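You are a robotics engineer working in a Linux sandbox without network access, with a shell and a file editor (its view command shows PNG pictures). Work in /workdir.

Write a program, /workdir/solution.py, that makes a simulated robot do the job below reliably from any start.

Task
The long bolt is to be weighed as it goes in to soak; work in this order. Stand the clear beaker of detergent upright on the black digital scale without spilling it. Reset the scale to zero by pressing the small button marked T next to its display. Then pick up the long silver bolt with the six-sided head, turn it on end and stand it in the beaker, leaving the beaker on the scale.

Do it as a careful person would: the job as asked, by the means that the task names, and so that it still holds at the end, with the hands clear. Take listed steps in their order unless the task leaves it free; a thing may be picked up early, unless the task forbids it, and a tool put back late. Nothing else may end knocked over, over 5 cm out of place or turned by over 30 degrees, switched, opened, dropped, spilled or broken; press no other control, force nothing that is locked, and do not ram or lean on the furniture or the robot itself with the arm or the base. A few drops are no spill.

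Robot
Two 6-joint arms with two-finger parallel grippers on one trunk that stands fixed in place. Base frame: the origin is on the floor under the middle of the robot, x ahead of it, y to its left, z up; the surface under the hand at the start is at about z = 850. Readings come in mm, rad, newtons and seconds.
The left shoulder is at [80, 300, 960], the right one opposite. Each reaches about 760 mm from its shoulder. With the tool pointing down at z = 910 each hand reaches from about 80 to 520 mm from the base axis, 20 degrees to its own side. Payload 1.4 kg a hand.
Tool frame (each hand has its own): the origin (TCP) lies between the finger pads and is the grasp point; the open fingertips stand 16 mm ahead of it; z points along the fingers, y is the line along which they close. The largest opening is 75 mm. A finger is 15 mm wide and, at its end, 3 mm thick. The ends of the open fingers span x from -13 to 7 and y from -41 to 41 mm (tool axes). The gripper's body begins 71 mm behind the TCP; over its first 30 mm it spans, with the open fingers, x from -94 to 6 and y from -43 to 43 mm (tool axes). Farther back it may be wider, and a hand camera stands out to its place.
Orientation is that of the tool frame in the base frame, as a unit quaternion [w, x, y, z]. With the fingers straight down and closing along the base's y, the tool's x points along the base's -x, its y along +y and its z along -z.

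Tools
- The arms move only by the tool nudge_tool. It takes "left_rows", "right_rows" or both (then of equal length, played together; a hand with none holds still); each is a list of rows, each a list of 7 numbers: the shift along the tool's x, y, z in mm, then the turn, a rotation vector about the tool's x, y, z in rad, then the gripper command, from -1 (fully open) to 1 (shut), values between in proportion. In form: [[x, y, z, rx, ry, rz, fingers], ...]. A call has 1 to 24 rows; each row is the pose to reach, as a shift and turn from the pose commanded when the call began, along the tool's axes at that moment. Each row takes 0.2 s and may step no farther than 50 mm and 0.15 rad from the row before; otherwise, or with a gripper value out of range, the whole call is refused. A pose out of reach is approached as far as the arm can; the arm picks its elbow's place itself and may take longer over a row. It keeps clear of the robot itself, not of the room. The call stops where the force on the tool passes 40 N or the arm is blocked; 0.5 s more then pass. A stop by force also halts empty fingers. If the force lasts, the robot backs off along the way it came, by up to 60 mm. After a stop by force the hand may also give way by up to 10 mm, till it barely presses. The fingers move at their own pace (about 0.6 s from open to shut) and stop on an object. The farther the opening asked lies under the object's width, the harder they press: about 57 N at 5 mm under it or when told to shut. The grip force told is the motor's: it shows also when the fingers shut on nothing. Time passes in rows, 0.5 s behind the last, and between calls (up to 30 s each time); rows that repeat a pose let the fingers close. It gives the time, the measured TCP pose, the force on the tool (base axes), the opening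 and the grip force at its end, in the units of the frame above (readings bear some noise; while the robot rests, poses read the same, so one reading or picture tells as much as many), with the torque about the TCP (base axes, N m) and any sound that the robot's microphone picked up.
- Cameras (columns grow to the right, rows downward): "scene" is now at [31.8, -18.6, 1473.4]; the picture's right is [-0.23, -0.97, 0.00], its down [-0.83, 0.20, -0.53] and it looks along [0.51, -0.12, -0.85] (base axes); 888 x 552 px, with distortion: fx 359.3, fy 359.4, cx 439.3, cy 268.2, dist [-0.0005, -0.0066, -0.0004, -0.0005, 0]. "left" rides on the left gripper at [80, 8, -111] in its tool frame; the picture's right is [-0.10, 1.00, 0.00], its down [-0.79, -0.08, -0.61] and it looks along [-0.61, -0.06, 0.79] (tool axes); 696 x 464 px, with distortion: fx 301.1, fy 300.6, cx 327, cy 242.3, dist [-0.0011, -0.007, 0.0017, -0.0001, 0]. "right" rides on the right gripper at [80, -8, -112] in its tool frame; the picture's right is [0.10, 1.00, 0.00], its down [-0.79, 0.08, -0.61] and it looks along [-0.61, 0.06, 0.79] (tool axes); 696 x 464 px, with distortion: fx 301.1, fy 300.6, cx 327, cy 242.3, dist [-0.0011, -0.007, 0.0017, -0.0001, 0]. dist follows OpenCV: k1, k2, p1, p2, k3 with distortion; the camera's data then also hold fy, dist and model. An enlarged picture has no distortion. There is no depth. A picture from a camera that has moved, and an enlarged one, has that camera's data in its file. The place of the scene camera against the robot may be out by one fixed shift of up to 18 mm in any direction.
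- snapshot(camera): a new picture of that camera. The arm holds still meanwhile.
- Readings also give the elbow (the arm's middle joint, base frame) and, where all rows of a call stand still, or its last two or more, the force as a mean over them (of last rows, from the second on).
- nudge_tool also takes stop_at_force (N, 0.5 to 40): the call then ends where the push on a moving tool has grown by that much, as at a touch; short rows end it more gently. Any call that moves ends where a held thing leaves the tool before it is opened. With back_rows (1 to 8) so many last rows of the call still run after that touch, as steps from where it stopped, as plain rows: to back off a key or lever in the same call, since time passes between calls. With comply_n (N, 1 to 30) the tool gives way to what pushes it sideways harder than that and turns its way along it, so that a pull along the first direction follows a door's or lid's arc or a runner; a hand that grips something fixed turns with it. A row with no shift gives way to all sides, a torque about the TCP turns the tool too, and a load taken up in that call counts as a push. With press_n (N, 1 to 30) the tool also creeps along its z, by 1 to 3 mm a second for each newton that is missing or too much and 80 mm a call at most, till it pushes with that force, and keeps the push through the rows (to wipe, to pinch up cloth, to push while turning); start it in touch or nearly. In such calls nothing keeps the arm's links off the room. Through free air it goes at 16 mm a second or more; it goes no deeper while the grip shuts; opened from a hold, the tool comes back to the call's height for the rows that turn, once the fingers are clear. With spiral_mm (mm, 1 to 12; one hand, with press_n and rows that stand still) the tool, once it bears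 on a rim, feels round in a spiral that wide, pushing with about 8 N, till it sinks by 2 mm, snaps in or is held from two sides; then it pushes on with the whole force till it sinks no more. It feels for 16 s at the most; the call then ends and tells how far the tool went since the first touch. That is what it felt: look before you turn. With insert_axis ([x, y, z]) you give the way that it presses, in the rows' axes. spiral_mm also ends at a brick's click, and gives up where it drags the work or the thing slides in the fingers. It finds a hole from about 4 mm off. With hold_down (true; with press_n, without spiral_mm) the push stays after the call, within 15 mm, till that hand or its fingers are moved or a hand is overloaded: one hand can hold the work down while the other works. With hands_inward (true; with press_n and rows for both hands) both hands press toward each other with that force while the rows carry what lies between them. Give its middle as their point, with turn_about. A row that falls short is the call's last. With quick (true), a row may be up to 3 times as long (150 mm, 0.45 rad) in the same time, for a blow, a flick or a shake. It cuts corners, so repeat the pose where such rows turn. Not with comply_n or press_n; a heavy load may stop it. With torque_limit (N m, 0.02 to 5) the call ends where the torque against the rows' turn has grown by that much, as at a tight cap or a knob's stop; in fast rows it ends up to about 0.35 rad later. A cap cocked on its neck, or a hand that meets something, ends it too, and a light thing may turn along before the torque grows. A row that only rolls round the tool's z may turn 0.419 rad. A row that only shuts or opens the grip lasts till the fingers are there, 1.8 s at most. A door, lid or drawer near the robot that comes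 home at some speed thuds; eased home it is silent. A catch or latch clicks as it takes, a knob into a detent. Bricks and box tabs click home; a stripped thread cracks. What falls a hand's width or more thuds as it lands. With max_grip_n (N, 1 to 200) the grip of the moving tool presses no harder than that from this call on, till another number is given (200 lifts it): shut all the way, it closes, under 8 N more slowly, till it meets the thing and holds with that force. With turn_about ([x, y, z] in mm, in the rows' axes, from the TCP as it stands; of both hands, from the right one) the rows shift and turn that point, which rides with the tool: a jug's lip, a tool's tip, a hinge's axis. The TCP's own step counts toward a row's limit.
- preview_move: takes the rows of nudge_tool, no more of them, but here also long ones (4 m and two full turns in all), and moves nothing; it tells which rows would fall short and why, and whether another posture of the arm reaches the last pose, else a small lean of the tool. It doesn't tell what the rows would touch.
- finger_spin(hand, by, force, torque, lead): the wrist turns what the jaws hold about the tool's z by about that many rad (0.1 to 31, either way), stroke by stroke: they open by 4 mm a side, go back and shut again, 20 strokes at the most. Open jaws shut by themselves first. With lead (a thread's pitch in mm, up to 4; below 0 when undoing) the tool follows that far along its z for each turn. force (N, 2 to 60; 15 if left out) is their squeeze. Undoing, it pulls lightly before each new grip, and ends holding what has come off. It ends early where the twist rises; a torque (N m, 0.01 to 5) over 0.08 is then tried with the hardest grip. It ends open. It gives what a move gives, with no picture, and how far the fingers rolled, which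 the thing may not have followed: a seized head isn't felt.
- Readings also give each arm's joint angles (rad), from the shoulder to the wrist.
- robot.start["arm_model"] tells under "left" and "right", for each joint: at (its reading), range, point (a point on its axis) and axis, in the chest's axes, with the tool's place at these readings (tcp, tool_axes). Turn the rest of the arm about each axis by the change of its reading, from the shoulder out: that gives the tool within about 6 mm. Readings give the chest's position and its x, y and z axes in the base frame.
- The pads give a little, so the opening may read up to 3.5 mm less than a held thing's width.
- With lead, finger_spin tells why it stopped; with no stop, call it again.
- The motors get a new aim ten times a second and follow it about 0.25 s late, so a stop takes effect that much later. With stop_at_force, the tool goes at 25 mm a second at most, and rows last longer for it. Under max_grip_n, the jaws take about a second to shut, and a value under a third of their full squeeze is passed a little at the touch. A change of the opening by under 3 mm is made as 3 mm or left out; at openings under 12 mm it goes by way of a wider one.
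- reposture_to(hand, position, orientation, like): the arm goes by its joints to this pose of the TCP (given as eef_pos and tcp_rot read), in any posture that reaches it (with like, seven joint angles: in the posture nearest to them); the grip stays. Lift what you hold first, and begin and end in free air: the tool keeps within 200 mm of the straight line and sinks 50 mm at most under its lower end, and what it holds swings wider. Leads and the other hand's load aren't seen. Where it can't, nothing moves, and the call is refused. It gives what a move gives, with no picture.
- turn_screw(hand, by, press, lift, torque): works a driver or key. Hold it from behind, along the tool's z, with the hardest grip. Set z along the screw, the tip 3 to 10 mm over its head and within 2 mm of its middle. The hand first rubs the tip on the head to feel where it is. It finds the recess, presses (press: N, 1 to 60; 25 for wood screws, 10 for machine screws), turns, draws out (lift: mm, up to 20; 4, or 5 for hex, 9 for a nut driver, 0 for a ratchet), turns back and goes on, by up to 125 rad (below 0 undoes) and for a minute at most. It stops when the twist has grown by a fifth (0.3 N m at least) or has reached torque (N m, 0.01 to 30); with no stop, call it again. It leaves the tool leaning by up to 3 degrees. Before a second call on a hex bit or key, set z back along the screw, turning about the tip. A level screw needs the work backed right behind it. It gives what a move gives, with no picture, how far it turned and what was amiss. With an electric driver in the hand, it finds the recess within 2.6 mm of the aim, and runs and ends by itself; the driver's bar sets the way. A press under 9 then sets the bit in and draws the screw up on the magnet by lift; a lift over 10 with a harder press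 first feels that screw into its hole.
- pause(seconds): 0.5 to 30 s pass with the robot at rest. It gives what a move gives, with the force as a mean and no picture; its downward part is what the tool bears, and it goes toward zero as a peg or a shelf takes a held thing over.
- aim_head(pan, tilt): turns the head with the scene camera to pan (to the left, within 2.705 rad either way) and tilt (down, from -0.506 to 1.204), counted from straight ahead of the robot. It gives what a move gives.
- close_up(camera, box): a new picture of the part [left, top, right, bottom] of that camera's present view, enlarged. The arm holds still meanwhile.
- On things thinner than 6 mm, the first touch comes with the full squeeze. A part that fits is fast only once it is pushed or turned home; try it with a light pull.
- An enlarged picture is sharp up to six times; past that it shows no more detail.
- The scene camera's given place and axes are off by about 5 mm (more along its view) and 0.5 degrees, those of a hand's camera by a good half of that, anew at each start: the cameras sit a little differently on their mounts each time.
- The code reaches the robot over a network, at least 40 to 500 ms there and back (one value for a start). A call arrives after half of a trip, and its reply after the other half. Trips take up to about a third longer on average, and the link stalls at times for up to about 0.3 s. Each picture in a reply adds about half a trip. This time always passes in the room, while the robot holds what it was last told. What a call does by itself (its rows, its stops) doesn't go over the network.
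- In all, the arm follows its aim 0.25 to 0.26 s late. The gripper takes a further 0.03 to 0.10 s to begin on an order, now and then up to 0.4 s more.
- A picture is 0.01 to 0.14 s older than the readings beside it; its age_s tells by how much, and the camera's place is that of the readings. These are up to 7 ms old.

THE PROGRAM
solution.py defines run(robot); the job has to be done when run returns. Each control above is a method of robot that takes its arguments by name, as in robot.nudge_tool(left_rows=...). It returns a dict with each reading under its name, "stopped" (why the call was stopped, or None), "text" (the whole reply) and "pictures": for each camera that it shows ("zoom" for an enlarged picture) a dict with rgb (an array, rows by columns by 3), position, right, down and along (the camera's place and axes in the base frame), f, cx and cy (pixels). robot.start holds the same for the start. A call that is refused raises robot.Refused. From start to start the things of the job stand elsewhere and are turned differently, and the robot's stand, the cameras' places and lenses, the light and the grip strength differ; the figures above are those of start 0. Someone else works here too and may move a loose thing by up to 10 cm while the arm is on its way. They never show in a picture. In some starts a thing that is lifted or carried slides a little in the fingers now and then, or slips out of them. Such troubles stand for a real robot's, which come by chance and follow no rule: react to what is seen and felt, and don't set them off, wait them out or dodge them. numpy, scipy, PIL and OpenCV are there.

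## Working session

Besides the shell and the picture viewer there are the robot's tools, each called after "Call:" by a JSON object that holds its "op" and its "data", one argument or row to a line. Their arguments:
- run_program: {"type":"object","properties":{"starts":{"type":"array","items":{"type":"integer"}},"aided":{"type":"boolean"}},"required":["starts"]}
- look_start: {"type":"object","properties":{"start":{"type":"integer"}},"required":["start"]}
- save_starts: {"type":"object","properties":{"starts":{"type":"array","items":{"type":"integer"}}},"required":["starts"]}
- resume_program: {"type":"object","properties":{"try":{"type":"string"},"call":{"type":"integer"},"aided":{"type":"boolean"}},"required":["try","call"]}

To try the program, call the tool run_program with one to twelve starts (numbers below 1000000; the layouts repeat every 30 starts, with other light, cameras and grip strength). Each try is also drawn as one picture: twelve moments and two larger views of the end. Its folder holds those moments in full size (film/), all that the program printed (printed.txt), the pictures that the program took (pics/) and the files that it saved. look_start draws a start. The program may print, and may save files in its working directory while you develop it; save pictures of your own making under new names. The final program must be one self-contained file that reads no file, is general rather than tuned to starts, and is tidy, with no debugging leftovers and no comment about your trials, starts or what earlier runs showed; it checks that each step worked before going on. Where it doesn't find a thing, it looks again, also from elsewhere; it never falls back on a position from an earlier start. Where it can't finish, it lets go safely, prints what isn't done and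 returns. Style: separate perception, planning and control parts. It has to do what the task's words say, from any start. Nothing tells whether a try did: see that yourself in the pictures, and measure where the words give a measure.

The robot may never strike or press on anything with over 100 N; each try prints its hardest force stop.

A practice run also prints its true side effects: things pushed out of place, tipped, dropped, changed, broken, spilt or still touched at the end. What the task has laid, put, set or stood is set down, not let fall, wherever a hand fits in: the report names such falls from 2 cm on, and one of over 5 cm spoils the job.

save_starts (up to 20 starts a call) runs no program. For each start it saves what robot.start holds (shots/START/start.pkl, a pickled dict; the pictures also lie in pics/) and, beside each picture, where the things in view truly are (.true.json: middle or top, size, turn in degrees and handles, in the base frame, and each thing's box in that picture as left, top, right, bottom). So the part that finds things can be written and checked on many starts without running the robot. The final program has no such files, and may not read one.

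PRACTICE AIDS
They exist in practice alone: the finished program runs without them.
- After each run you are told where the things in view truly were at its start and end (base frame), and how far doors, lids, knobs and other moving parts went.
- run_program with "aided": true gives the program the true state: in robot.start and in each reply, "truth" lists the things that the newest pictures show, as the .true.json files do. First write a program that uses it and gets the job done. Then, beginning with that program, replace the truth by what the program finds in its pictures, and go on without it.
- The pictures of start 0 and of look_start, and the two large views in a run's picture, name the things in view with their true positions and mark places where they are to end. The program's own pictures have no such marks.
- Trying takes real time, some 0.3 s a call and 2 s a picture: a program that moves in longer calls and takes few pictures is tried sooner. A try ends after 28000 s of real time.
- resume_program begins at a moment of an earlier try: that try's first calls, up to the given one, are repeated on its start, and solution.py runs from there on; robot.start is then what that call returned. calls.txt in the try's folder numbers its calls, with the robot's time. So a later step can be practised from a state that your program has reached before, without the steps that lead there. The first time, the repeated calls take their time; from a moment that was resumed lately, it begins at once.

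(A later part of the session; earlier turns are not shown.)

View /workdir/runs/021_start312/film.png

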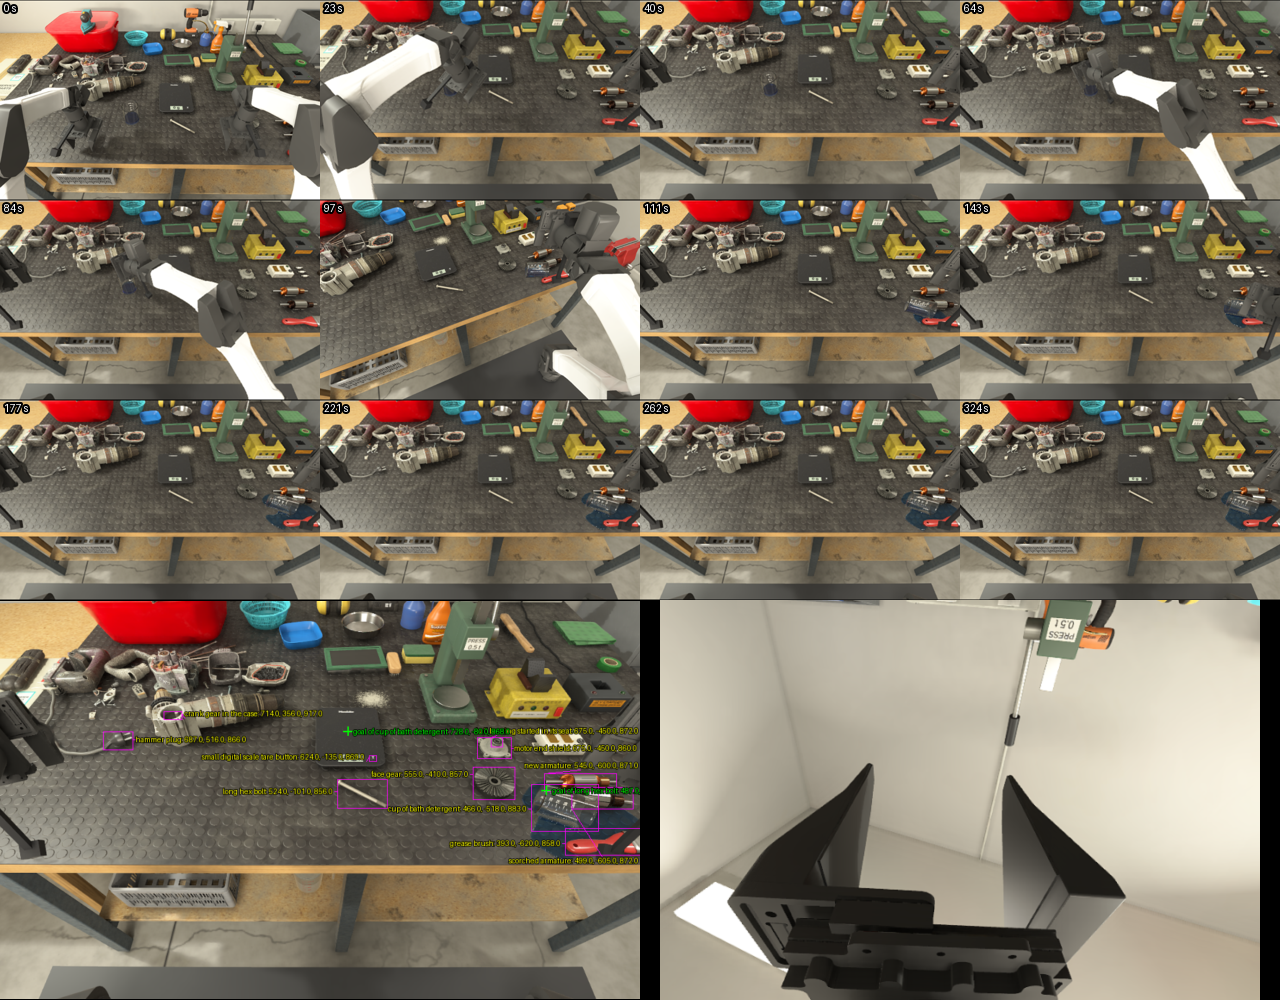

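```bash
cd /workdir && sed -n 520,1000p solution.py
```

```text
def fit_bolt(view, middle, axis, scale):
    """The ends of a bolt that lies about there, on the bench or the scale or across its edge.
    None if that bar is not as long as the bolt or does not stand out all along."""
    step = 0.3
    for _ in range(2):
        patch = Patch(view, middle, [BOLT_LENGTH / 2 + 30, 20], step, [axis, np.cross(UP, axis)])
        radius = BOLT_RADIUS / abs(unit(np.cross(axis, middle - view.pose.pos)) @ patch.axes[1])
        shade = np.log(cv2.GaussianBlur(patch.white, (0, 0), 1.0) + 10)
        shade = np.minimum(shade - np.median(shade, axis=1, keepdims=True), 0.5)
        rows = np.arange(-40, 41, 5) / step + patch.half[0]
        ridge = cv2.blur(shade, (int(2 * radius / step), int(5 / step)))
        columns = ridge[rows.astype(int)].argmax(1)
        line = least_squares(lambda c: np.polyval(c, rows - patch.half[0]) - columns,
                             [0.0, np.median(columns)], loss='cauchy', f_scale=3.0).x
        middle = patch.point([patch.half[0], line[1]])
        axis = unit(np.array([1.0, line[0]]) @ patch.axes)
    across = np.abs(np.arange(shade.shape[1]) - line[1]) * step / radius
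    core = shade[:, across < 0.7].mean(1)
    flank = shade[:, (across > 1.15) & (across < 1.6)].mean(1)
    glow = np.median(core[rows.astype(int)])
    if glow < 0.32:
        return None
    total = np.cumsum(np.minimum(core, 0.7 * glow) - 0.35 * glow)
    first = int(total[:patch.half[0]].argmin())
    last = int(total[patch.half[0]:].argmax()) + patch.half[0]
    standing_out = np.percentile((core - flank)[first:last + 1], 30)
    if standing_out < 0.36 or not patch.seen[[first, last]].all():
        return None
    ends = [scale.supported(view, patch.point([row, line[1]])) for row in (first, last)]
    head = int(8 / step)
    if flank[last - head:last].mean() > flank[first:first + head].mean():
        ends.reverse()
    for end, radius in zip(ends, (BOLT_HEAD_RADIUS, BOLT_RADIUS)):
        end += unit(middle - end) * (0.5 + radius * jut(view, end, axis))
    return Bolt(*ends) if abs(norm(ends[1] - ends[0]) - BOLT_LENGTH) < 9 else None


def jut(view, end, axis):
    """How far an end face, seen aslant, seems to reach along the axis, per mm of its radius."""
    sight = end - view.pose.pos
    return abs(sight @ axis) / norm(np.cross(sight, axis))


def sample_bar(view, image, first, last, count, offsets):
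    """Values of an image at points along each segment, for each offset to its side as seen."""
    side = np.cross(last - first, first - view.pose.pos)
    side = (side / np.linalg.norm(side, axis=-1, keepdims=True))[..., None, :]
    points = np.linspace(first, last, count, axis=-2)
    return [sample(image, view.project(points + offset * side)) for offset in offsets]


def track_bolt(view, bolt):
    """A lying bolt near where it is expected, by the two edges of its shank. Against the glare of
    the mat it may be darker than the ground."""
    logs = np.log(cv2.GaussianBlur(view.rgb, (0, 0), 0.8) + 10)
    images = logs.mean(2), 4 * (logs[..., 0] - logs[..., 2])
    offsets = np.outer([1, -1], [BOLT_RADIUS - 1.3, BOLT_RADIUS + 1.3]).ravel()

    def edges(first, last, count):
        """Above 0 where both edges show, below 0 on the bare mat, 0 outside the picture."""
        bars = np.array([sample_bar(view, image, first, last, count, offsets) for image in images])
        steps = np.linalg.norm(bars[:, 0::2] - bars[:, 1::2], axis=0)
        shown = view.shows(view.project(np.linspace(first, last, count, axis=-2)))
        return (np.tanh(steps / 0.3).mean(0) - 0.65) * shown

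    side = np.cross(UP, bolt.axis)
    aside, askew = (grid.reshape(-1, 1) for grid in np.mgrid[-20:20.1:0.5, -5:5.1:0.5])
    heads, tips = bolt.head + (aside - askew) * side, bolt.tip + (aside + askew) * side
    best = edges(heads, tips, 42).mean(-1).argmax()
    line, reach = Bolt(heads[best], tips[best]), 24
    along = edges(line.head - reach * line.axis, line.tip + reach * line.axis,
                  int(BOLT_LENGTH) + 2 * reach + 1)
    behind_head = (line.head - view.pose.pos) @ line.axis > 0
    hidden = int(BOLT_HEAD_HEIGHT + behind_head * BOLT_RADIUS * jut(view, line.head, line.axis))
    fits = np.convolve(along[hidden:], np.ones(int(BOLT_LENGTH) - hidden), 'valid') / BOLT_LENGTH
    shift = (fits.argmax() - reach) * line.axis
    return Bolt(line.head + shift, line.tip + shift) if fits.max() > 0.07 else None


def bar_contrast(view, first, last, count):
    """How much brighter than both its sides a bolt-wide bar is, at points along each segment."""
    pixel = norm(np.reshape(first, (-1, 3)).mean(0) - view.pose.pos) / view.focal[0]
    grey = cv2.morphologyEx(view.rgb.mean(2), cv2.MORPH_OPEN, disc(2.2 / pixel))    # no lettering
    shade = np.log(cv2.GaussianBlur(grey, (0, 0), 0.8 / pixel) + 10)
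    values = sample_bar(view, shade, first, last, count, (-2, 2, -7.5, 7.5))
    return np.clip(np.minimum(*values[:2]) - np.maximum(*values[2:]), -0.1, 0.6)


def find_held_bolt(view, tool, pinch):
    """The bolt that hangs from a point between the fingers, all in the tool frame."""
    angles, offsets = np.meshgrid(np.radians(np.arange(-45, 60)), np.arange(-12.0, 13))
    axes = np.c_[np.cos(angles.ravel()), np.zeros(angles.size), np.sin(angles.ravel())]
    roots = pinch + np.outer(offsets, [0, 0, 1])
    score = bar_contrast(view, tool.to_base(roots + 25 * axes), tool.to_base(roots + 88 * axes),
                         16).mean(-1)
    if score.max() < 0.15:
        return None
    best = score > 0.93 * score.max()
    root, axis = roots[best].mean(0), unit(axes[best].mean(0))
    along = bar_contrast(view, *tool.to_base([root + 40 * axis, root + 140 * axis]), 101)
    tip = root + (40 - BOLT_RADIUS + np.cumsum(along - 0.35 * score.max()).argmax()) * axis
    return Bolt(tip - BOLT_LENGTH * axis, tip)


def bolt_in_beaker(view, foot):
    """Whether a bright bar rises from the beaker's floor through its mouth."""
    grid = np.array([[x, y, 0.0] for x, y in itertools.product(np.arange(-30, 31, 4), repeat=2)
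                     if np.hypot(x, y) < BEAKER_RADIUS - 2])
    tips = foot + np.repeat(grid, len(grid), 0) + BEAKER_FLOOR * UP
    axes = foot + np.tile(grid, (len(grid), 1)) + BEAKER_HEIGHT * UP - tips
    axes /= np.linalg.norm(axes, axis=1, keepdims=True)
    return bool(bar_contrast(view, tips + 25 * axes, tips + 105 * axes, 12).mean(-1).max() > 0.18)


# ---------------------------------------------------------------------------------------------
# Planning
# ---------------------------------------------------------------------------------------------

class Kinematics:
    """Joint angles of one arm: base yaw, shoulder, elbow, wrist pitch, wrist yaw, roll.

    The tool is not quite where it is read to be: the joints differ from their readings by bend,
    and the whole arm is shifted by trim. Poses are real ones unless they are called readings."""

    STRAIGHTEST_ELBOW = 0.17

    def __init__(self, model, chest):
        used = [0, 1, 3, 4, 5, 6]
        self.points = np.array(model['point'])[used] + chest
        self.axes = np.array([unit(model['axis'][joint]) for joint in used])
        self.at = np.array(model['at'])[used]
        self.limits = np.array(model['range'])[used]
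        self.home = Pose(np.array(model['tcp']) + chest,
                         turn(rotvec(np.array(model['tool_axes']).T)))
        self.bend, self.trim = np.zeros(6), np.zeros(3)
        base, shoulder, elbow, wrist, swivel, roll = self.points
        centre = roll + self.axes[5] * ((swivel - roll) @ self.axes[5])
        self.foot = at_height(base, shoulder[2])
        self.lengths = [norm(b - a) for a, b in itertools.pairwise(
            [self.foot, shoulder, elbow, wrist, centre])]
        self.centre = self.home.to_local(centre)
        angles, axes = self._solve(self.home)
        self.signs = np.sign((axes * self.axes).sum(1))
        self.zeros = self.at - self.signs * angles
        self.limits[2, 0] = self.zeros[2] + self.STRAIGHTEST_ELBOW

    def _solve(self, pose):
        crank, upper, fore, link = self.lengths
        centre = pose.to_base(self.centre) - self.foot
        yaw = bearing(centre)
        out, side = heading(yaw), heading(yaw + np.pi / 2)
        across, along = pose.rot[:, 0], pose.rot[:, 2]
        dip = np.arctan2(-along[2], along @ out)
        neck = np.cos(dip) * out - np.sin(dip) * UP
        hinge = -np.sin(dip) * out - np.cos(dip) * UP
        span = centre - link * neck - crank * out
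        cosine = np.clip((span @ span - upper ** 2 - fore ** 2) / (2 * upper * fore), -1, 1)
        elbow = np.arccos(cosine)
        shoulder = (np.arctan2(-span[2], span @ out)
                    - np.arctan2(fore * np.sin(elbow), upper + fore * cosine))
        swing = np.arctan2(-along @ side, along @ neck)
        roll = np.arctan2(-pose.rot[:, 1] @ hinge, across @ hinge)
        return (np.array([yaw, shoulder, elbow, wrap(dip - shoulder - elbow), swing, roll]),
                np.array([UP, side, side, side, hinge, along]))

    def _inverse(self, reading):
        return self.zeros + self.signs * self._solve(reading)[0]

    def _forward(self, joints):
        pos, rot = self.home.pos, self.home.rot
        swings = turn(self.axes * (joints - self.at)[:, None])
        for point, swing in zip(self.points[::-1], swings[::-1]):
            pos, rot = point + swing @ (pos - point), swing @ rot
        return Pose(pos, rot)

    def joints(self, pose):
        return self._inverse(pose.shifted(-self.trim)) - self.bend

    def pose(self, joints):
        return self._forward(joints + self.bend).shifted(self.trim)

    def actual(self, reading):
        return self.pose(self._inverse(reading))

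    def reading(self, pose):
        return self._forward(self.joints(pose))

    def calibrate(self, reading, pose):
        """Bend the wrist and shift the arm so that this reading means this pose."""
        joints = self._inverse(reading)
        self.bend[3:] = least_squares(
            lambda wrist: rotvec(self._forward(joints + np.r_[0, 0, 0, wrist]).rot @ pose.rot.T),
            np.zeros(3)).x
        self.trim = pose.pos - self._forward(joints + self.bend).pos

    def slack(self, *poses):
        """The least angle that any joint has left at these poses; below 0 if out of reach."""
        joints = np.array([self.joints(pose) for pose in poses])
        return min((joints - self.limits[:, 0]).min(), (self.limits[:, 1] - joints).min())

    def strain(self, *poses):
        """A cost of poses near the limits of the joints, where the arm is hard to steer."""
        slack = self.slack(*poses)
        return (max(0.35 - slack, 0) / 0.1) ** 2 if slack > 0.03 else np.inf

    def azimuth(self, point):
        return bearing(point - self.trim - self.foot)

    def outpost(self, azimuth, radius, z):
        """The point at that azimuth and distance from the arm's base, at height z."""
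        return at_height(self.foot + radius * heading(azimuth), z)


# --- Paths

def lowest(pose, load=()):
    """Height of the lowest point of the hand and of what it holds (points in the tool frame)."""
    return pose.to_base(np.vstack([FINGER_CORNERS, CAMERA_CORNERS, *load]))[:, 2].min()


def straight_path(start, goal, step, swing=0.1):
    """Poses along a straight line, at most step and swing apart, easing in and out."""
    rows = max(norm(goal.pos - start.pos) / step, norm(rotvec(goal.rot @ start.rot.T)) / swing)
    paces = np.ones(max(int(np.ceil(rows)), 1))
    if len(paces) > 1:
        paces = np.r_[0.5, paces, 0.5]
    return [start.toward(goal, share) for share in np.cumsum(paces) / paces.sum()]


def arched_path(kin, start, goal, floor, step, load=()):
    """Poses of a move by the joints that rises above floor first and comes down only at its end."""
    def raised(joints):
        joints = joints.copy()
        while lowest(kin.pose(joints), load) < floor and joints[1] > kin.limits[1, 0] + 0.1:
            joints[1] -= 0.02
        return joints

    first, last = kin.joints(start), kin.joints(goal)
    corners = [first, *map(raised, np.linspace(raised(first), raised(last), 9)), last]
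    dense = [kin.pose(joints) for a, b in itertools.pairwise(corners)
             for joints in np.linspace(a, b, 21)[1:]]
    gaps = [max(norm(b.pos - a.pos) / step, norm(rotvec(b.rot @ a.rot.T)) / 0.11) + 1e-9
            for a, b in itertools.pairwise([start, *dense])]
    progress = np.cumsum(gaps)
    paces = np.r_[0.5, np.ones(int(progress[-1]) + 1), 0.5]
    marks = np.cumsum(paces) / paces.sum() * progress[-1]
    return [dense[min(index, len(dense) - 1)] for index in np.searchsorted(progress, marks)]


def cheapest(options):
    """The plan of the cheapest (cost, plan) pair, or None if every cost is infinite."""
    cost, plan = min(options, key=lambda option: option[0], default=(np.inf, None))
    return plan if cost < np.inf else None


# --- The beaker is taken from the side, the hand pointing straight out from its shoulder.

GRIP_HEIGHT = 66.0          # above the beaker's foot, unless the hand camera needs more room
STAND_OFF = 58.0            # from the beaker's axis, before and after the grip
CARRY_HEIGHT = 24.0         # of the beaker's foot above the pan
SPARE_REACH = 15.0          # in case the hand finds the beaker farther off than the head did


@dataclass
class Carry:
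    side: str
    pitch: float
    depth: float            # the beaker's place on the pan
    width: float


def beaker_hold(kin, foot, pitch, back=0.0, up=0.0):
    yaw = kin.azimuth(foot)
    rot = attitude(yaw, pitch)
    height = max(GRIP_HEIGHT, 16 - lowest(Pose(np.zeros(3), rot)))
    return Pose(foot + (height + up) * UP - back * heading(yaw), rot)


def beaker_lookout(kin, foot):
    yaw = kin.azimuth(foot)
    return Pose(foot + 140 * UP - 100 * heading(yaw), attitude(yaw, np.radians(40)))


def plan_carry(kins, foot, scale):
    """The arm, its pitch and a place as near the middle of the pan as it reaches with ease."""
    room = PAN_HALF - BEAKER_RADIUS
    options = []
    for (side, kin), degrees in itertools.product(kins.items(), range(56, 77, 2)):
        pitch = np.radians(degrees)
        lifted = beaker_hold(kin, foot, pitch, back=-SPARE_REACH, up=SCALE_HEIGHT + CARRY_HEIGHT)
        taking = kin.strain(beaker_lookout(kin, foot), beaker_hold(kin, foot, pitch), lifted,
                            beaker_hold(kin, foot, pitch, back=STAND_OFF))
        if taking == np.inf:
            continue
        for depth, width in itertools.product(np.linspace(-room[0], 0, 8),
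                                              np.linspace(-room[1], room[1], 9)):
            spot = scale.pan_point(depth, width)
            setting = kin.strain(beaker_hold(kin, spot, pitch),
                                 beaker_hold(kin, spot, pitch, up=CARRY_HEIGHT))
            off_middle = np.hypot(depth, width)
            cost = taking + setting + (off_middle / 14) ** 2 + ((degrees - 58) / 7) ** 2
            options.append((cost, Carry(side, pitch, depth, width)))
    return cheapest(options)


# --- The button is pressed from above with the corner of the shut fingers.

def button_touch(kin, button, pitch):
    rot = attitude(kin.azimuth(button), pitch)
    return Pose(button - rot @ FINGER_CORNERS[0], rot)


def plan_press(kins, scale, beaker):
    """The arm and its pitch."""
    options = []
    for (side, kin), degrees in itertools.product(kins.items(), range(30, 61, 3)):
        touch = button_touch(kin, scale.button, np.radians(degrees))
        if hand_clears(touch, scale, beaker, floor=BENCH + 17):
            cost = kin.strain(touch, touch.shifted(50 * UP)) + ((degrees - 45) / 12) ** 2
            options.append((cost + (side == 'left'), (side, np.radians(degrees))))
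    return cheapest(options)


def hand_clears(pose, scale, beaker, floor=BENCH + 40):
    """Whether the hand keeps off the beaker, the scale and low things on the bench."""
    hull = pose.to_base(HAND_HULL)
    fingers = pose.to_base([[0, -20, 16], [0, 20, 16], [-15, -25, -25], [-15, 25, -25]])
    points = np.vstack([hull, fingers])
    at_beaker = ((np.linalg.norm((points - beaker)[:, :2], axis=1) < BEAKER_RADIUS + 28)
                 & (points[:, 2] < beaker[2] + BEAKER_HEIGHT + 20))
    at_scale = scale.covers(points, 4.0) & (points[:, 2] < scale.pan[2] - 3)
    return not (at_beaker.any() or at_scale.any() or hull[:, 2].min() < floor)


# --- The bolt is pinched just under its head, so that it hangs head up once the hand is level.
# --- Where no hand can take it so, it is first laid round by its middle.

PINCH_POINT = np.array([0.5, 0.0, 12.0])        # in the tool frame
NECK = 23.0                                     # from the end of the head to the pinch
PINCH_OPENING = 28.0


@dataclass
class Pinch:
    side: str
    along: float            # from the end of the head
    sense: int              # 1 where the tool's x points to the bolt's tip, else -1
    slant: float            # of the fingers toward the tool's x
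    cant: float             # of the fingers round the bolt

    def pose(self, bolt):
        """The pose at which the fingertips touch what the bolt lies on."""
        axis = self.sense * unit(level(bolt.axis))
        rot = (turn(self.cant * axis) @ np.array([axis, np.cross(-UP, axis), -UP]).T
               @ turn([0, self.slant, 0]))
        point = bolt.head + self.along * bolt.axis
        pose = Pose(point - rot @ PINCH_POINT, rot)
        sunk = point[2] - BOLT_AXIS_HEIGHT - lowest(pose)
        return pose.shifted((sunk + (BOLT_RADIUS + 3) * abs(np.sin(self.cant))) * UP)

    def lookout(self, bolt):
        """The pose from which the hand camera sees the whole bolt."""
        rot = self.pose(bolt).rot
        sight = rot @ [0, 0, 75] if abs(self.slant) < 0.5 else 70 * unit(rot[:, 2] - UP)
        return Pose(bolt.middle - sight, rot)

    def cost(self, kins, bolt, scale, beaker):
        pose = self.pose(bolt)
        strain = kins[self.side].strain(pose, pose.shifted(45 * UP))
        if strain == np.inf or not hand_clears(pose, scale, beaker):
            return np.inf
        lookout = self.lookout(bolt)
        if kins[self.side].slack(lookout) < 0 or not hand_clears(lookout, scale, beaker):
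            return np.inf
        return strain + (self.cant / np.radians(6)) ** 2

    def held(self, bolt):
        """The bolt in the tool frame."""
        return Bolt(*self.pose(bolt).to_local([bolt.head, bolt.tip]))


@dataclass
class Insertion:
    """The bolt goes into the beaker along its own axis, its tip leading away from the robot."""
    hover: Pose
    seated: Pose


def plan_insertion(kin, held, beaker):
    """(cost, Insertion) for a bolt held like that (tool frame)."""
    yaw = kin.azimuth(beaker)
    slant = np.arctan2(held.axis[2], held.axis[0])
    depth = BEAKER_HEIGHT - BEAKER_FLOOR
    options = [(np.inf, None)]
    for lean in np.radians(np.arange(-14, 19, 2)):
        rot = attitude(yaw, np.pi / 2 - slant + lean)
        tip = beaker + BEAKER_FLOOR * UP + depth / 2 * np.tan(lean) * heading(yaw)
        seated = Pose(tip - rot @ held.tip, rot)
        hover = seated.shifted(-(depth + 24) / np.cos(lean) * (rot @ held.axis))
        room = lowest(seated) - beaker[2]
        if room > 16:
            cost = (kin.strain(seated, hover) + ((lean - np.radians(3)) / np.radians(7)) ** 2
                    + (max(32 - room, 0) / 10) ** 2)
            options.append((cost, Insertion(hover, seated)))
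    return min(options, key=lambda option: option[0])


def neck_pinches(kins, beaker):
    """Each pinch under the head from which the bolt can be stood in the beaker, with a cost."""
    any_bolt = Bolt(np.zeros(3), BOLT_LENGTH * heading(0.0))
    for side, slant in itertools.product(kins, np.radians([-4, 2, 8, 14, 20])):
        pinch = Pinch(side, NECK, 1, slant, 0.0)
        cost = plan_insertion(kins[side], pinch.held(any_bolt), beaker)[0]
        if cost < np.inf:
            yield cost, pinch


def plan_neck_pinch(kins, bolt, scale, beaker, dearest):
    options = []
    for (onward, upright), cant in itertools.product(neck_pinches(kins, beaker),
                                                     np.radians([-14, -7, 0, 7, 14])):
        pinch = replace(upright, cant=cant)
        cost = pinch.cost(kins, bolt, scale, beaker)
        options.append((onward + cost if cost < dearest else np.inf, pinch))
    return cheapest(options)


def plan_relay(kins, bolt, scale, beaker, bare):
    """A pinch at the middle and a place to lay the bolt; bare holds points of the free mat."""
    pinches = []
    for side, sense, slant, cant in itertools.product(
            kins, (1, -1), np.radians(np.arange(-56, 17, 8)), np.radians(np.arange(-20, 21, 5))):
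        pinch = Pinch(side, BOLT_LENGTH / 2 - 4, sense, slant, cant)
        cost = pinch.cost(kins, bolt, scale, beaker) + (slant / np.radians(22)) ** 2
        if cost < np.inf:
            pinches.append((cost, pinch))
    onward = sorted(neck_pinches(kins, beaker), key=lambda option: option[0])[:3]
    surround = np.array(list(itertools.product(np.linspace(-90, 90, 9), (-45, -15, 15, 45), (0,))))
    places = []
    for x, y, yaw in itertools.product(np.arange(330, 481, 25), np.arange(-280, 281, 40),
                                       np.radians(np.arange(75, 286, 15))):
        middle = np.array([x, y, BENCH + BOLT_AXIS_HEIGHT])
        if bare.query(middle + surround @ turn([0, 0, yaw]).T)[0].max() < 30:
            laid = Bolt(*(middle + np.outer([-0.5, 0.5], BOLT_LENGTH * heading(yaw))))
            cost = min((cost + pinch.cost(kins, laid, scale, beaker) for cost, pinch in onward),
                       default=np.inf)
            if cost < np.inf:
                places.append((cost + norm(middle - bolt.middle) / 200, laid))
    pinches, places = (sorted(found, key=lambda option: option[0])[:count]
                       for found, count in ((pinches, 14), (places, 70)))
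    return cheapest((taking + placing + pinch.cost(kins, laid, scale, beaker), (pinch, laid))
                    for (taking, pinch), (placing, laid) in itertools.product(pinches, places))


# ---------------------------------------------------------------------------------------------
# Control
# ---------------------------------------------------------------------------------------------

ATTEMPTS = 12


class Trouble(Exception):
    """A step did not go as planned; the job looks again and carries on from what it sees."""


def need(thing, complaint):
    if thing is None or (isinstance(thing, (bool, np.bool_)) and not thing):
        raise Trouble(complaint)
    return thing


def zoom_box(view, points):
    """The part of a view, in its own proportions and at most six times smaller, round points."""
    pixels = np.clip(view.project(np.asarray(points)), 0, view.size)
    low, high = pixels.min(0), pixels.max(0)
    extent = view.size * np.clip(((high - low) / view.size).max(), 1 / 6, 1)
    corner = np.clip((low + high - extent) / 2, 0, view.size - extent)
    return [int(value) for value in (*corner, *(corner + extent))]


def square(middle, half):
```

```bash
cd /workdir && sed -n 1000,1500p solution.py
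```

```text
def square(middle, half):
    return middle + np.array([[1, 1, 0], [1, -1, 0], [-1, 1, 0], [-1, -1, 0]]) * half


class Arm:
    """One arm with its hand camera. Its joints are soft, so it is steered by its readings."""

    CREEP = 4.0

    def __init__(self, robot, side):
        self.robot, self.side = robot, side
        self.outward = 1 if side == 'left' else -1
        self.kin = Kinematics(robot.start['arm_model'][side],
                              np.array(robot.start['chest position']))
        self.opening = FULL_OPENING
        self.mount_error = np.zeros(3)
        self._read(robot.start)
        self.lens = View.of(robot.start['pictures'][side])
        self.mount = Pose(self.reading.to_local(self.lens.pose.pos),
                          self.reading.rot.T @ self.lens.pose.rot)

    def _read(self, reply):
        w, x, y, z = reply[self.side + '_tcp_rot']
        self.reading = Pose(np.array(reply[self.side + '_eef_pos'], float),
                            Rotation.from_quat([x, y, z, w]).as_matrix())
        self.width = reply[self.side + '_width']
        self.clicked = 'click' in reply.get('text', '')

    @property
    def pose(self):
        return self.kin.actual(self.reading)

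    def follow(self, path, **options):
        """Move the aim as a path leads on from the present pose."""
        start, *aims = [self.kin.reading(pose) for pose in (self.pose, *path)]
        fingers = 1 - 2 * self.opening / FULL_OPENING
        for leg in np.array_split(aims, (len(aims) + 15) // 16):
            rows = [[*map(float, start.to_local(aim.pos)),
                     *map(float, rotvec(start.rot.T @ aim.rot)), fingers] for aim in leg]
            try:
                reply = self.robot.nudge_tool(**{self.side + '_rows': rows}, **options)
            except self.robot.Refused as refusal:
                raise Trouble(f'a move of the {self.side} arm was refused: {refusal}') from None
            self._read(reply)
            if reply['stopped']:
                raise Trouble(reply['stopped'])
            start = leg[-1]

    def shift(self, shift, step=15.0):
        self.follow(straight_path(self.pose, self.pose.shifted(shift), step))

    def move(self, goal, step=25.0, within=None):
        """Go straight to a pose; with within, correct until the readings are that close to it."""
        need(self.kin.slack(goal) > -0.06, f'a pose is out of reach of the {self.side} arm')
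        self.follow(straight_path(self.pose, goal, step))
        if within:
            self.settle(goal, within)

    def settle(self, goal, within):
        for _ in range(6):
            if norm(goal.pos - self.pose.pos) < within:
                break
            self.follow(straight_path(self.pose, goal, 10.0))

    def travel(self, goal, floor=BENCH + 135, step=40.0, load=()):
        """Go to a pose far off, over the top of everything on the bench."""
        need(self.kin.slack(goal) > -0.06, f'a pose is out of reach of the {self.side} arm')
        self.follow(arched_path(self.kin, self.pose, goal, floor, step, load))
        self.settle(goal, 6.0)

    def feel(self, goal, way=-UP, early=8.0, push=6.0, ease=False):
        """Creep on until something clicks or the hand stalls, push behind its aim, as is expected
        from early before goal on. With ease, take the push off again. Tells how far short of goal
        it ended."""
        lag, self.clicked = 0.0, False
        for _ in range(40):
            before = self.pose.pos
            ahead = (goal.pos - before) @ way
            if ahead < -16:
                break
            if self.clicked or lag > (push if ahead < early else 20):
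                if ease:
                    self.shift(-0.8 * lag * way)
                return ahead
            self.shift(self.CREEP * way + 0.5 * (goal.pos - before - ahead * way))
            moved = (self.pose.pos - before) @ way
            lag = lag + self.CREEP - moved if moved < 0.45 * self.CREEP else 0.0
        raise Trouble(f'the {self.side} hand met nothing where it should have')

    def park(self):
        yaw = self.outward * 0.35
        goal = Pose(self.kin.outpost(yaw, 340, BENCH + 300), attitude(yaw, 1.5))
        if norm(goal.pos - self.pose.pos) > 40:
            self.travel(goal)

    def grip(self, opening, force=200):
        self.opening = opening
        self.follow([self.pose] * 2, max_grip_n=force)

    def _placed(self, camera):
        """The pose that the hand camera really has when it is said to be at camera."""
        return Pose(self.pose.to_base(self.reading.to_local(camera.pos) + self.mount_error),
                    self.pose.rot @ self.reading.rot.T @ camera.rot)

    def look(self, points=None):
        """A picture of the hand camera, enlarged round points if they are given."""
        if points is None:
            picture = self.robot.snapshot(camera=self.side)['pictures'][self.side]
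        else:
            camera = Pose(self.reading.to_base(self.mount.pos), self.reading.rot @ self.mount.rot)
            box = zoom_box(replace(self.lens, pose=self._placed(camera)), points)
            picture = self.robot.close_up(camera=self.side, box=box)['pictures']['zoom']
        view = View.of(picture)
        return replace(view, pose=self._placed(view.pose))

    def calibrate_camera(self):
        """With the hand parked, its open fingertips show against the wall."""
        frame = self.pose.to_base([[5, 55, 30], [5, -55, 30], [-15, 55, 0], [-15, -55, 0]])
        error = find_mount_error(self.look(frame), self.pose)
        if error is not None:
            self.mount_error += error

    def calibrate_joints(self, scale, mat_heading, aside):
        """Face the scale and learn from the mat and the display where the hand really is."""
        post = self.kin.outpost(self.kin.azimuth(scale.display) + aside, 425, BENCH + 155)
        yaw = bearing(scale.display - post)
        self.travel(Pose(post, attitude(yaw, 0.35)))
        view = self.look()
        levelling = level_camera(view, view.pose.pos + 140 * heading(yaw), 170, mat_heading,
                                 np.radians(7.5), 14)
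        if levelling is None:
            return False
        swing, rise = levelling
        tcp = view.pose.pos + rise * UP + swing @ (self.pose.pos - view.pose.pos)
        self.kin.calibrate(self.reading, Pose(tcp, swing @ self.pose.rot))
        seen = find_scale(self.look(square(scale.display, 110)), scale.display)
        if seen is None or norm(seen.button - scale.button) > 55:
            return False
        self.kin.trim += level(scale.button - seen.button)
        return True


class Head:
    """The scene camera. Where it does not find a thing, it turns and looks again."""

    AIMS = [(0.0, 0.9), (0.4, 0.95), (-0.4, 0.95), (0.0, 1.15), (0.0, 0.65)]

    def __init__(self, robot):
        self.robot = robot
        self.skew, self.rise = np.eye(3), 0.0
        self.aimed = self.lens = self.mat_heading = None

    def _placed(self, view):
        return replace(view, pose=Pose(view.pose.pos + self.rise * UP, view.pose.rot @ self.skew))

    def aim(self, pan, tilt):
        if self.aimed != (pan, tilt):
            self.robot.aim_head(pan=pan, tilt=tilt)
            self.aimed = (pan, tilt)
            self.lens = View.of(self.robot.snapshot(camera='scene')['pictures']['scene'])

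    def look(self, points):
        box = zoom_box(self._placed(self.lens), points)
        picture = self.robot.close_up(camera='scene', box=box)['pictures']['zoom']
        return self._placed(View.of(picture))

    def overview(self):
        x0, x1, y0, y1 = WORK_AREA
        return self.look(list(itertools.product((x0 + 40, x1), (y0 + 40, y1 - 40), (BENCH,))))

    def _search(self, attempt, name):
        for aim in self.AIMS:
            self.aim(*aim)
            found = attempt()
            if found is not None:
                return found
        raise Trouble(f'{name} is not to be seen')

    def calibrate(self):
        def attempt():
            middle = np.array([500.0, 0.0, BENCH])
            view = self.look(square(middle, 150))
            self.mat_heading = find_mat_heading(view, middle)
            if self.mat_heading is None:
                return None
            levelling = level_camera(view, middle, 160, self.mat_heading, np.radians(2), 30)
            return levelling and (view.pose.rot, *levelling)

        axes, swing, rise = self._search(attempt, 'the mat')
        self.skew, self.rise = self.skew @ axes.T @ swing @ axes, self.rise + rise

    def see_scale(self, display):
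        """The scale near where it was, and whether it reads zero."""
        view = self.look(square(display, 95))
        scale = find_scale(view, display)
        return scale and replace(scale, zero=reads_zero(view, scale))

    def locate_scale(self, before=None):
        def attempt():
            scale = before and self.see_scale(before.display)
            if scale is None:
                rough = [display for display, _ in display_outlines(
                    Patch.of_work_area(self.overview(), BENCH + SCALE_HEIGHT, 0.8))]
                scale = next(filter(None, map(self.see_scale, rough[:5])), None)
            return scale

        return self._search(attempt, 'the scale')

    def locate_beaker(self, scale):
        def attempt():
            overview = self.overview()
            for foot in search_beakers(overview):
                foot = scale.supported(overview, foot)
                foot = fit_beaker(self.look(square(foot + 20 * UP, 85)), foot, 24 * np.eye(3)[:2])
                if foot is not None:
                    return foot
            return None

        return self._search(attempt, 'the beaker')

    def locate_bolt(self, scale):
        def attempt():
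            patch = Patch.of_work_area(self.overview(), BENCH + BOLT_AXIS_HEIGHT, 1.5)
            for middle, axis in search_bolts(patch):
                bolt = fit_bolt(self.look(square(middle, 100)), middle, axis, scale)
                if bolt is not None:
                    return bolt
            return None

        return self._search(attempt, 'the bolt')

    def bare_mat(self, bolt):
        """Points of the mat that are free but for the bolt, ready for distance queries."""
        view = self.look(square(np.array([420.0, 0.0, BENCH]), [170, 370, 0]))
        studs = view.on_level(find_studs(view, [420.0, 0.0], [170, 400]), BENCH)
        return cKDTree(np.vstack([studs, np.linspace(bolt.head, bolt.tip, 6)]))


class Job:
    """The steps of the job, and what is known of how things stand."""

    def __init__(self, robot):
        self.head = Head(robot)
        self.arms = {side: Arm(robot, side) for side in ('left', 'right')}
        self.kins = {side: arm.kin for side, arm in self.arms.items()}
        self.uncalibrated = list(self.arms.values())
        self.scale = self.beaker = None
        self.placed = self.tared = self.done = False

    def missing(self):
        steps = [(self.placed, 'standing the beaker on the scale'),
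                 (self.tared, 'zeroing the scale'),
                 (self.done, 'standing the bolt in the beaker')]
        return [name for finished, name in steps if not finished]

    def clear_hands(self):
        for arm in self.arms.values():
            if arm.pose.pos[2] < BENCH + 70:
                arm.shift(45 * UP)
            arm.opening = FULL_OPENING
            arm.park()

    def calibrate(self):
        self.head.calibrate()
        self.scale = self.head.locate_scale(self.scale)
        while self.uncalibrated:
            arm, scale = self.uncalibrated[0], self.scale
            arm.calibrate_camera()
            learnt = any(arm.calibrate_joints(scale, self.head.mat_heading, arm.outward * aside)
                         for aside in (0.0, -0.35, 0.35))
            arm.park()
            self.scale = self.head.locate_scale(scale)
            need(learnt and norm(self.scale.button - scale.button) < 5,
                 f'the {arm.side} hand could not take its bearings')
            self.uncalibrated.pop(0)

    def survey(self):
        """With the hands out of the way, see how far the job has got."""
        self.clear_hands()
        if self.uncalibrated:
            self.calibrate()
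        else:
            self.scale = self.head.locate_scale(self.scale)
        self.beaker = self.head.locate_beaker(self.scale)
        self.placed = self.scale.carries(self.beaker)
        self.tared = self.tared and self.placed
        self.done = self.tared and self.bolt_stands()

    def work(self):
        """Do the steps that are missing, in their order, and check each before the next."""
        self.survey()
        if not self.placed:
            self.move_beaker()
            self.survey()
            need(self.placed, 'the beaker does not stand on the pan')
        if not self.tared:
            self.press_tare()
            self.survey()
            need(self.tared, 'the beaker no longer stands on the pan')
        if not self.done:
            self.move_bolt()
            self.survey()
            need(self.done, 'the bolt does not stand in the beaker')

    # --- The beaker

    def move_beaker(self):
        carry = need(plan_carry(self.kins, self.beaker, self.scale),
                     'no arm reaches both the beaker and the pan')
        arm = self.arms[carry.side]
        foot = self.close_in_on_beaker(arm, carry.pitch)
        try:
            arm.move(beaker_hold(arm.kin, foot, carry.pitch), step=8.0, within=4.0)
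            arm.grip(0.0, force=25)
            need(abs(arm.width - 2 * BEAKER_RADIUS) < 6, 'the fingers missed the beaker')
            held = arm.pose.to_local(foot)
            try:
                self.carry_beaker(arm, held, carry.pitch,
                                  self.scale.pan_point(carry.depth, carry.width))
            except Trouble:
                if arm.width > BEAKER_RADIUS:
                    self.carry_beaker(arm, held, carry.pitch, foot)
                raise
        finally:
            arm.grip(FULL_OPENING)
            arm.shift(-(STAND_OFF + 10) * unit(level(arm.pose.rot[:, 2])) + 12 * UP)

    @staticmethod
    def sight_beaker(arm, foot, freedom):
        return fit_beaker(arm.look(square(foot + 10 * UP, 70)), foot, freedom)

    def close_in_on_beaker(self, arm, pitch):
        """Line the open hand up before the beaker by sight. Tells where its foot stands."""
        arm.travel(beaker_lookout(arm.kin, self.beaker))
        foot = need(self.sight_beaker(arm, self.beaker, np.diag([30, 30, 12])),
                    'the beaker is no longer where it was')
        need(norm(foot - self.beaker) < 25, 'the beaker has been moved')
        for _ in range(4):
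            arm.move(beaker_hold(arm.kin, foot, pitch, back=STAND_OFF), within=3.0)
            seen = need(self.sight_beaker(arm, foot, [20 * arm.pose.rot[:, 1], 12 * UP]),
                        'the beaker is no longer where it was')
            need(norm(seen - foot) < 16, 'the beaker has been moved')
            foot = at_height(seen, (seen[2] + foot[2]) / 2)
            if abs(arm.pose.to_local(foot + GRIP_HEIGHT * UP)[1]) < 2.0:
                break
        return foot

    def carry_beaker(self, arm, held, pitch, spot):
        """Take the beaker, whose foot is at held in the tool frame, to a spot and set it down.
        Stage by stage, the hand camera checks where it sits in the fingers."""
        def pose_for(foot):
            rot = attitude(arm.kin.azimuth(foot), pitch)
            return Pose(foot - rot @ held, rot)

        height = self.scale.pan[2] + CARRY_HEIGHT
        start = at_height(arm.pose.to_base(held), height)
        stages = int(np.ceil(norm(level(spot - start)) / 90))
        for stage in np.linspace(start, at_height(spot, height), stages + 1):
            arm.move(pose_for(stage), step=12.0, within=6.0)
            need(arm.width > BEAKER_RADIUS, 'the beaker has left the fingers')
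            seen = self.sight_beaker(arm, arm.pose.to_base(held), [24 * UP])
            if seen is not None and norm(arm.pose.to_local(seen) - held) > 5:
                held = arm.pose.to_local(seen) * [1, 0, 1]
                arm.settle(pose_for(stage), 6.0)
        arm.settle(pose_for(at_height(spot, height)), 4.0)
        arm.feel(pose_for(spot), early=14.0, ease=True)

    # --- The tare button

    def press_tare(self):
        side, pitch = need(plan_press(self.kins, self.scale, self.beaker),
                           'no arm reaches the tare button')
        arm, scale = self.arms[side], self.scale

        def look_from(height):
            arm.move(button_touch(arm.kin, scale.button, pitch).shifted(height * UP), within=2.5)
            view = arm.look(square(scale.display + 25 * scale.right, 70))
            seen = need(find_scale(view, scale.display, free_height=True),
                        'the hand camera lost sight of the scale')
            return replace(seen, zero=reads_zero(view, seen))

        arm.grip(0.0, force=20)
        arm.travel(button_touch(arm.kin, scale.button, pitch).shifted(50 * UP))
        scale = look_from(50)
        for push in (14.0, 18.0, 22.0):
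            scale = look_from(20)
            touch = button_touch(arm.kin, scale.button, pitch)
            arm.settle(touch.shifted(20 * UP), 2.5)
            arm.feel(touch, push=push)
            scale = look_from(50)
            if scale.zero:
                self.tared = True
                return
        raise Trouble('the scale does not read zero after the press')

    # --- The bolt

    def move_bolt(self):
        bolt, pinch = self.ready_bolt()
        arm = self.arms[pinch.side]
        bolt = self.take_bolt(pinch, bolt)
        try:
            self.insert_bolt(arm, pinch.held(bolt))
        except Trouble:
            if arm.width > BOLT_RADIUS / 2:
                self.lay_bolt(pinch, bolt)
            raise

    def ready_bolt(self):
        """The bolt and a pinch under its head. If it lies awkwardly, it is laid round first."""
        for _ in range(3):
            bolt = self.head.locate_bolt(self.scale)
            setting = (self.kins, bolt, self.scale, self.beaker)
            pinch = plan_neck_pinch(*setting, dearest=5.0)
            if pinch is not None:
                return bolt, pinch
            relay = plan_relay(*setting, self.head.bare_mat(bolt))
            if relay is None:
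                pinch = plan_neck_pinch(*setting, dearest=np.inf)
                return bolt, need(pinch, 'no hand can take the bolt')
            pinch, place = relay
            self.take_bolt(pinch, bolt)
            self.lay_bolt(pinch, place)
            self.clear_hands()
        raise Trouble('the bolt does not stay as it is laid')

    def take_bolt(self, pinch, bolt):
        """Pinch the bolt and lift it. Tells where it lay."""
        arm = self.arms[pinch.side]
        arm.travel(pinch.lookout(bolt))
        for _ in range(2):
            seen = need(track_bolt(arm.look(), bolt), 'the bolt is no longer where it was')
            need(norm(seen.middle - bolt.middle) < 20, 'the bolt has been moved')
            bolt, pose = seen, pinch.pose(seen)
            arm.opening = PINCH_OPENING
            arm.move(pose.shifted(22 * UP), within=3.0)
        need(bool(arm.feel(pose) < 8), 'the fingers landed on something')
        arm.grip(0.0)
        if not BOLT_RADIUS / 2 < arm.width < 2 * BOLT_HEAD_RADIUS + 1:
            arm.grip(PINCH_OPENING)
            raise Trouble('the fingers missed the bolt')
        arm.move(pose.shifted(45 * UP), step=10.0)
        return bolt

    def lay_bolt(self, pinch, place):
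        arm, pose = self.arms[pinch.side], pinch.pose(place)
        held = pinch.held(place)
        arm.travel(pose.shifted(30 * UP), floor=BENCH + 30, step=25.0, load=(held.head, held.tip))
        arm.feel(pose, ease=True)
        arm.grip(PINCH_OPENING)
        arm.shift(45 * UP)

    def insert_bolt(self, arm, held):
        kin, load = arm.kin, (held.head, held.tip)
        insertion = need(plan_insertion(kin, held, self.beaker)[1], 'the beaker is out of reach')
        yaw = kin.azimuth(self.beaker)
        show = Pose(kin.outpost(yaw, 400, insertion.hover.pos[2]),
                    turn([0, 0, -0.35 * arm.outward]) @ insertion.hover.rot)
        arm.travel(show, floor=BENCH + 45, step=25.0, load=load)
        view = self.head.look(square(arm.pose.to_base(held.middle), 100))
        held = need(find_held_bolt(view, arm.pose, PINCH_POINT), 'the bolt is not seen in the hand')
        need(norm(held.tip - PINCH_POINT) > BEAKER_HEIGHT - 8,
             'the bolt is held too near its middle')
        insertion = need(plan_insertion(kin, held, self.beaker)[1], 'the bolt is held askew')
        arm.move(insertion.hover.shifted(8 * UP))
        arm.settle(insertion.hover, 5.0)
        way = unit(insertion.seated.pos - insertion.hover.pos)
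        arm.move(insertion.seated.shifted(-22 * way), step=10.0)
        arm.feel(insertion.seated, way, early=14.0, ease=True)
        self.release_bolt(arm, held)

    @staticmethod
    def release_bolt(arm, held):
        """Let go of the bolt that stands in the beaker. The fingers open wide only once they are
        clear of the rim, and leave backward, since rising they could lift the bolt by its head."""
        fingers, tip = arm.pose.to_base([FINGER_CORNERS[0], held.tip])
        rise = tip[2] - BEAKER_FLOOR + BEAKER_HEIGHT + 11 - fingers[2]
        arm.grip(PINCH_OPENING)
        arm.settle(arm.pose.shifted(max(rise, 0) * UP), 3.5)
        arm.grip(FULL_OPENING)
        arm.shift(-80 * unit(level(arm.pose.rot[:, 2])) + 15 * UP)

    def bolt_stands(self):
        """Whether the scale feels the bolt and the camera sees it in the beaker."""
        return not self.scale.zero and bolt_in_beaker(
            self.head.look(square(self.beaker + 50 * UP, 100)), self.beaker)


def run(robot):
    job = Job(robot)
    for _ in range(ATTEMPTS):
        try:
            job.work()
            return
        except (Trouble, robot.Refused) as trouble:
            print(f'Looking again: {trouble}.')
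    try:
        job.clear_hands()
    except Trouble as trouble:
        print(f'The hands are not clear: {trouble}.')
    print('Not done: ' + ', '.join(job.missing()) + '.')
```

```bash
cd /workdir && ls runs/021_start312 runs/021_start312/pics runs/021_start312/film | head -150; cut -c1-230 runs/021_start312/calls.txt | sed -n 1,100p
```

```text
runs/021_start312:
calls.txt
film
film.png
pics
printed.txt
solution.py

runs/021_start312/film:
00_0s.png
01_23s.png
02_40s.png
03_64s.png
04_84s.png
05_97s.png
06_111s.png
07_143s.png
08_177s.png
09_221s.png
10_262s.png
11_324s.png

runs/021_start312/pics:
000_left.json
000_left.png
000_right.json
000_right.png
000_scene.json
000_scene.png
011_scene.json
011_scene.png
012_zoom.json
012_zoom.png
013_zoom.json
013_zoom.png
014_zoom.json
014_zoom.png
015_zoom.json
015_zoom.png
018_left.json
018_left.png
019_zoom.json
019_zoom.png
022_zoom.json
022_zoom.png
023_zoom.json
023_zoom.png
027_right.json
027_right.png
028_zoom.json
028_zoom.png
031_zoom.json
031_zoom.png
032_zoom.json
032_zoom.png
033_zoom.json
033_zoom.png
037_zoom.json
037_zoom.png
045_zoom.json
045_zoom.png
050_zoom.json
050_zoom.png
053_zoom.json
053_zoom.png
062_zoom.json
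062_zoom.png
073_zoom.json
073_zoom.png
074_zoom.json
074_zoom.png
077_scene.json
077_scene.png
078_zoom.json
078_zoom.png
080_scene.json
080_scene.png
081_zoom.json
081_zoom.png
082_zoom.json
082_zoom.png
084_scene.json
084_scene.png
085_zoom.json
085_zoom.png
086_zoom.json
086_zoom.png
090_zoom.json
090_zoom.png
093_scene.json
093_scene.png
094_zoom.json
094_zoom.png
095_zoom.json
095_zoom.png
096_zoom.json
096_zoom.png
098_zoom.json
098_zoom.png
102_zoom.json
102_zoom.png
104_zoom.json
104_zoom.png
114_zoom.json
114_zoom.png
115_zoom.json
115_zoom.png
116_zoom.json
116_zoom.png
119_zoom.json
119_zoom.png
122_zoom.json
122_zoom.png
129_zoom.json
129_zoom.png
130_zoom.json
130_zoom.png
131_zoom.json
131_zoom.png
134_zoom.json
134_zoom.png
137_zoom.json
137_zoom.png
139_zoom.json
139_zoom.png
144_zoom.json
144_zoom.png
145_zoom.json
145_zoom.png
146_zoom.json
146_zoom.png
149_zoom.json
149_zoom.png
153_zoom.json
153_zoom.png
157_zoom.json
157_zoom.png
158_zoom.json
158_zoom.png
159_zoom.json
159_zoom.png
163_zoom.json
163_zoom.png
166_zoom.json
166_zoom.png
168_zoom.json
168_zoom.png
178_zoom.json
178_zoom.png
179_zoom.json
1 1.7 s nudge_tool
2 4.3 s nudge_tool
3 6.8 s nudge_tool
4 7.8 s nudge_tool
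5 9.6 s nudge_tool
6 12.2 s nudge_tool
7 14.7 s nudge_tool
8 16.1 s aim_head
9 16.4 s snapshot
10 16.9 s close_up
11 17.6 s close_up
12 18.5 s close_up
13 19.1 s close_up
14 23.3 s nudge_tool
15 23.6 s snapshot
16 24.3 s close_up
17 28.6 s nudge_tool
18 28.9 s close_up
19 29.5 s close_up
20 33.6 s nudge_tool
21 34.6 s nudge_tool
22 35.0 s snapshot
23 35.7 s close_up
24 39.8 s nudge_tool
25 40.2 s close_up
26 40.7 s close_up
27 41.2 s close_up
28 44.3 s nudge_tool
29 46.7 s nudge_tool
30 47.1 s close_up
31 49.6 s nudge_tool
32 50.6 s nudge_tool
33 51.6 s nudge_tool
34 52.7 s nudge_tool
35 53.7 s nudge_tool
36 54.8 s nudge_tool
37 55.0 s close_up
38 56.4 s nudge_tool
39 57.5 s nudge_tool
40 58.5 s nudge_tool
41 58.8 s close_up
42 60.0 s nudge_tool
43 61.0 s nudge_tool
44 61.3 s close_up
45 64.3 s nudge_tool
46 65.9 s nudge_tool
47 67.5 s nudge_tool
48 69.6 s nudge_tool
49 71.7 s nudge_tool
50 73.3 s nudge_tool
51 73.6 s close_up
52 74.9 s nudge_tool
53 76.8 s nudge_tool
54 77.7 s nudge_tool
55 83.7 s nudge_tool
56 86.0 s nudge_tool
57 89.0 s nudge_tool
58 91.6 s nudge_tool
59 91.9 s close_up
60 92.5 s close_up
61 94.3 s aim_head
62 94.6 s snapshot
63 95.1 s close_up
64 97.1 s aim_head
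65 97.4 s snapshot
66 97.8 s close_up
67 98.3 s close_up
68 100.1 s aim_head
69 100.4 s snapshot
70 100.8 s close_up
71 101.3 s close_up
72 104.2 s nudge_tool
73 105.9 s nudge_tool
74 106.2 s close_up
75 109.3 s nudge_tool
76 110.9 s aim_head
77 111.2 s snapshot
78 111.6 s close_up
79 112.2 s close_up
80 112.7 s close_up
81 115.9 s nudge_tool
82 116.2 s close_up
83 118.9 s nudge_tool
84 119.9 s nudge_tool
85 120.2 s close_up
86 121.5 s nudge_tool
87 121.8 s close_up
88 124.9 s nudge_tool
89 125.9 s nudge_tool
90 130.5 s nudge_tool
91 132.3 s nudge_tool
92 134.6 s nudge_tool
93 137.2 s nudge_tool
94 138.2 s nudge_tool
95 138.7 s close_up
96 139.2 s close_up
97 139.7 s close_up
98 142.9 s nudge_tool
99 143.2 s close_up
100 145.8 s nudge_tool
```

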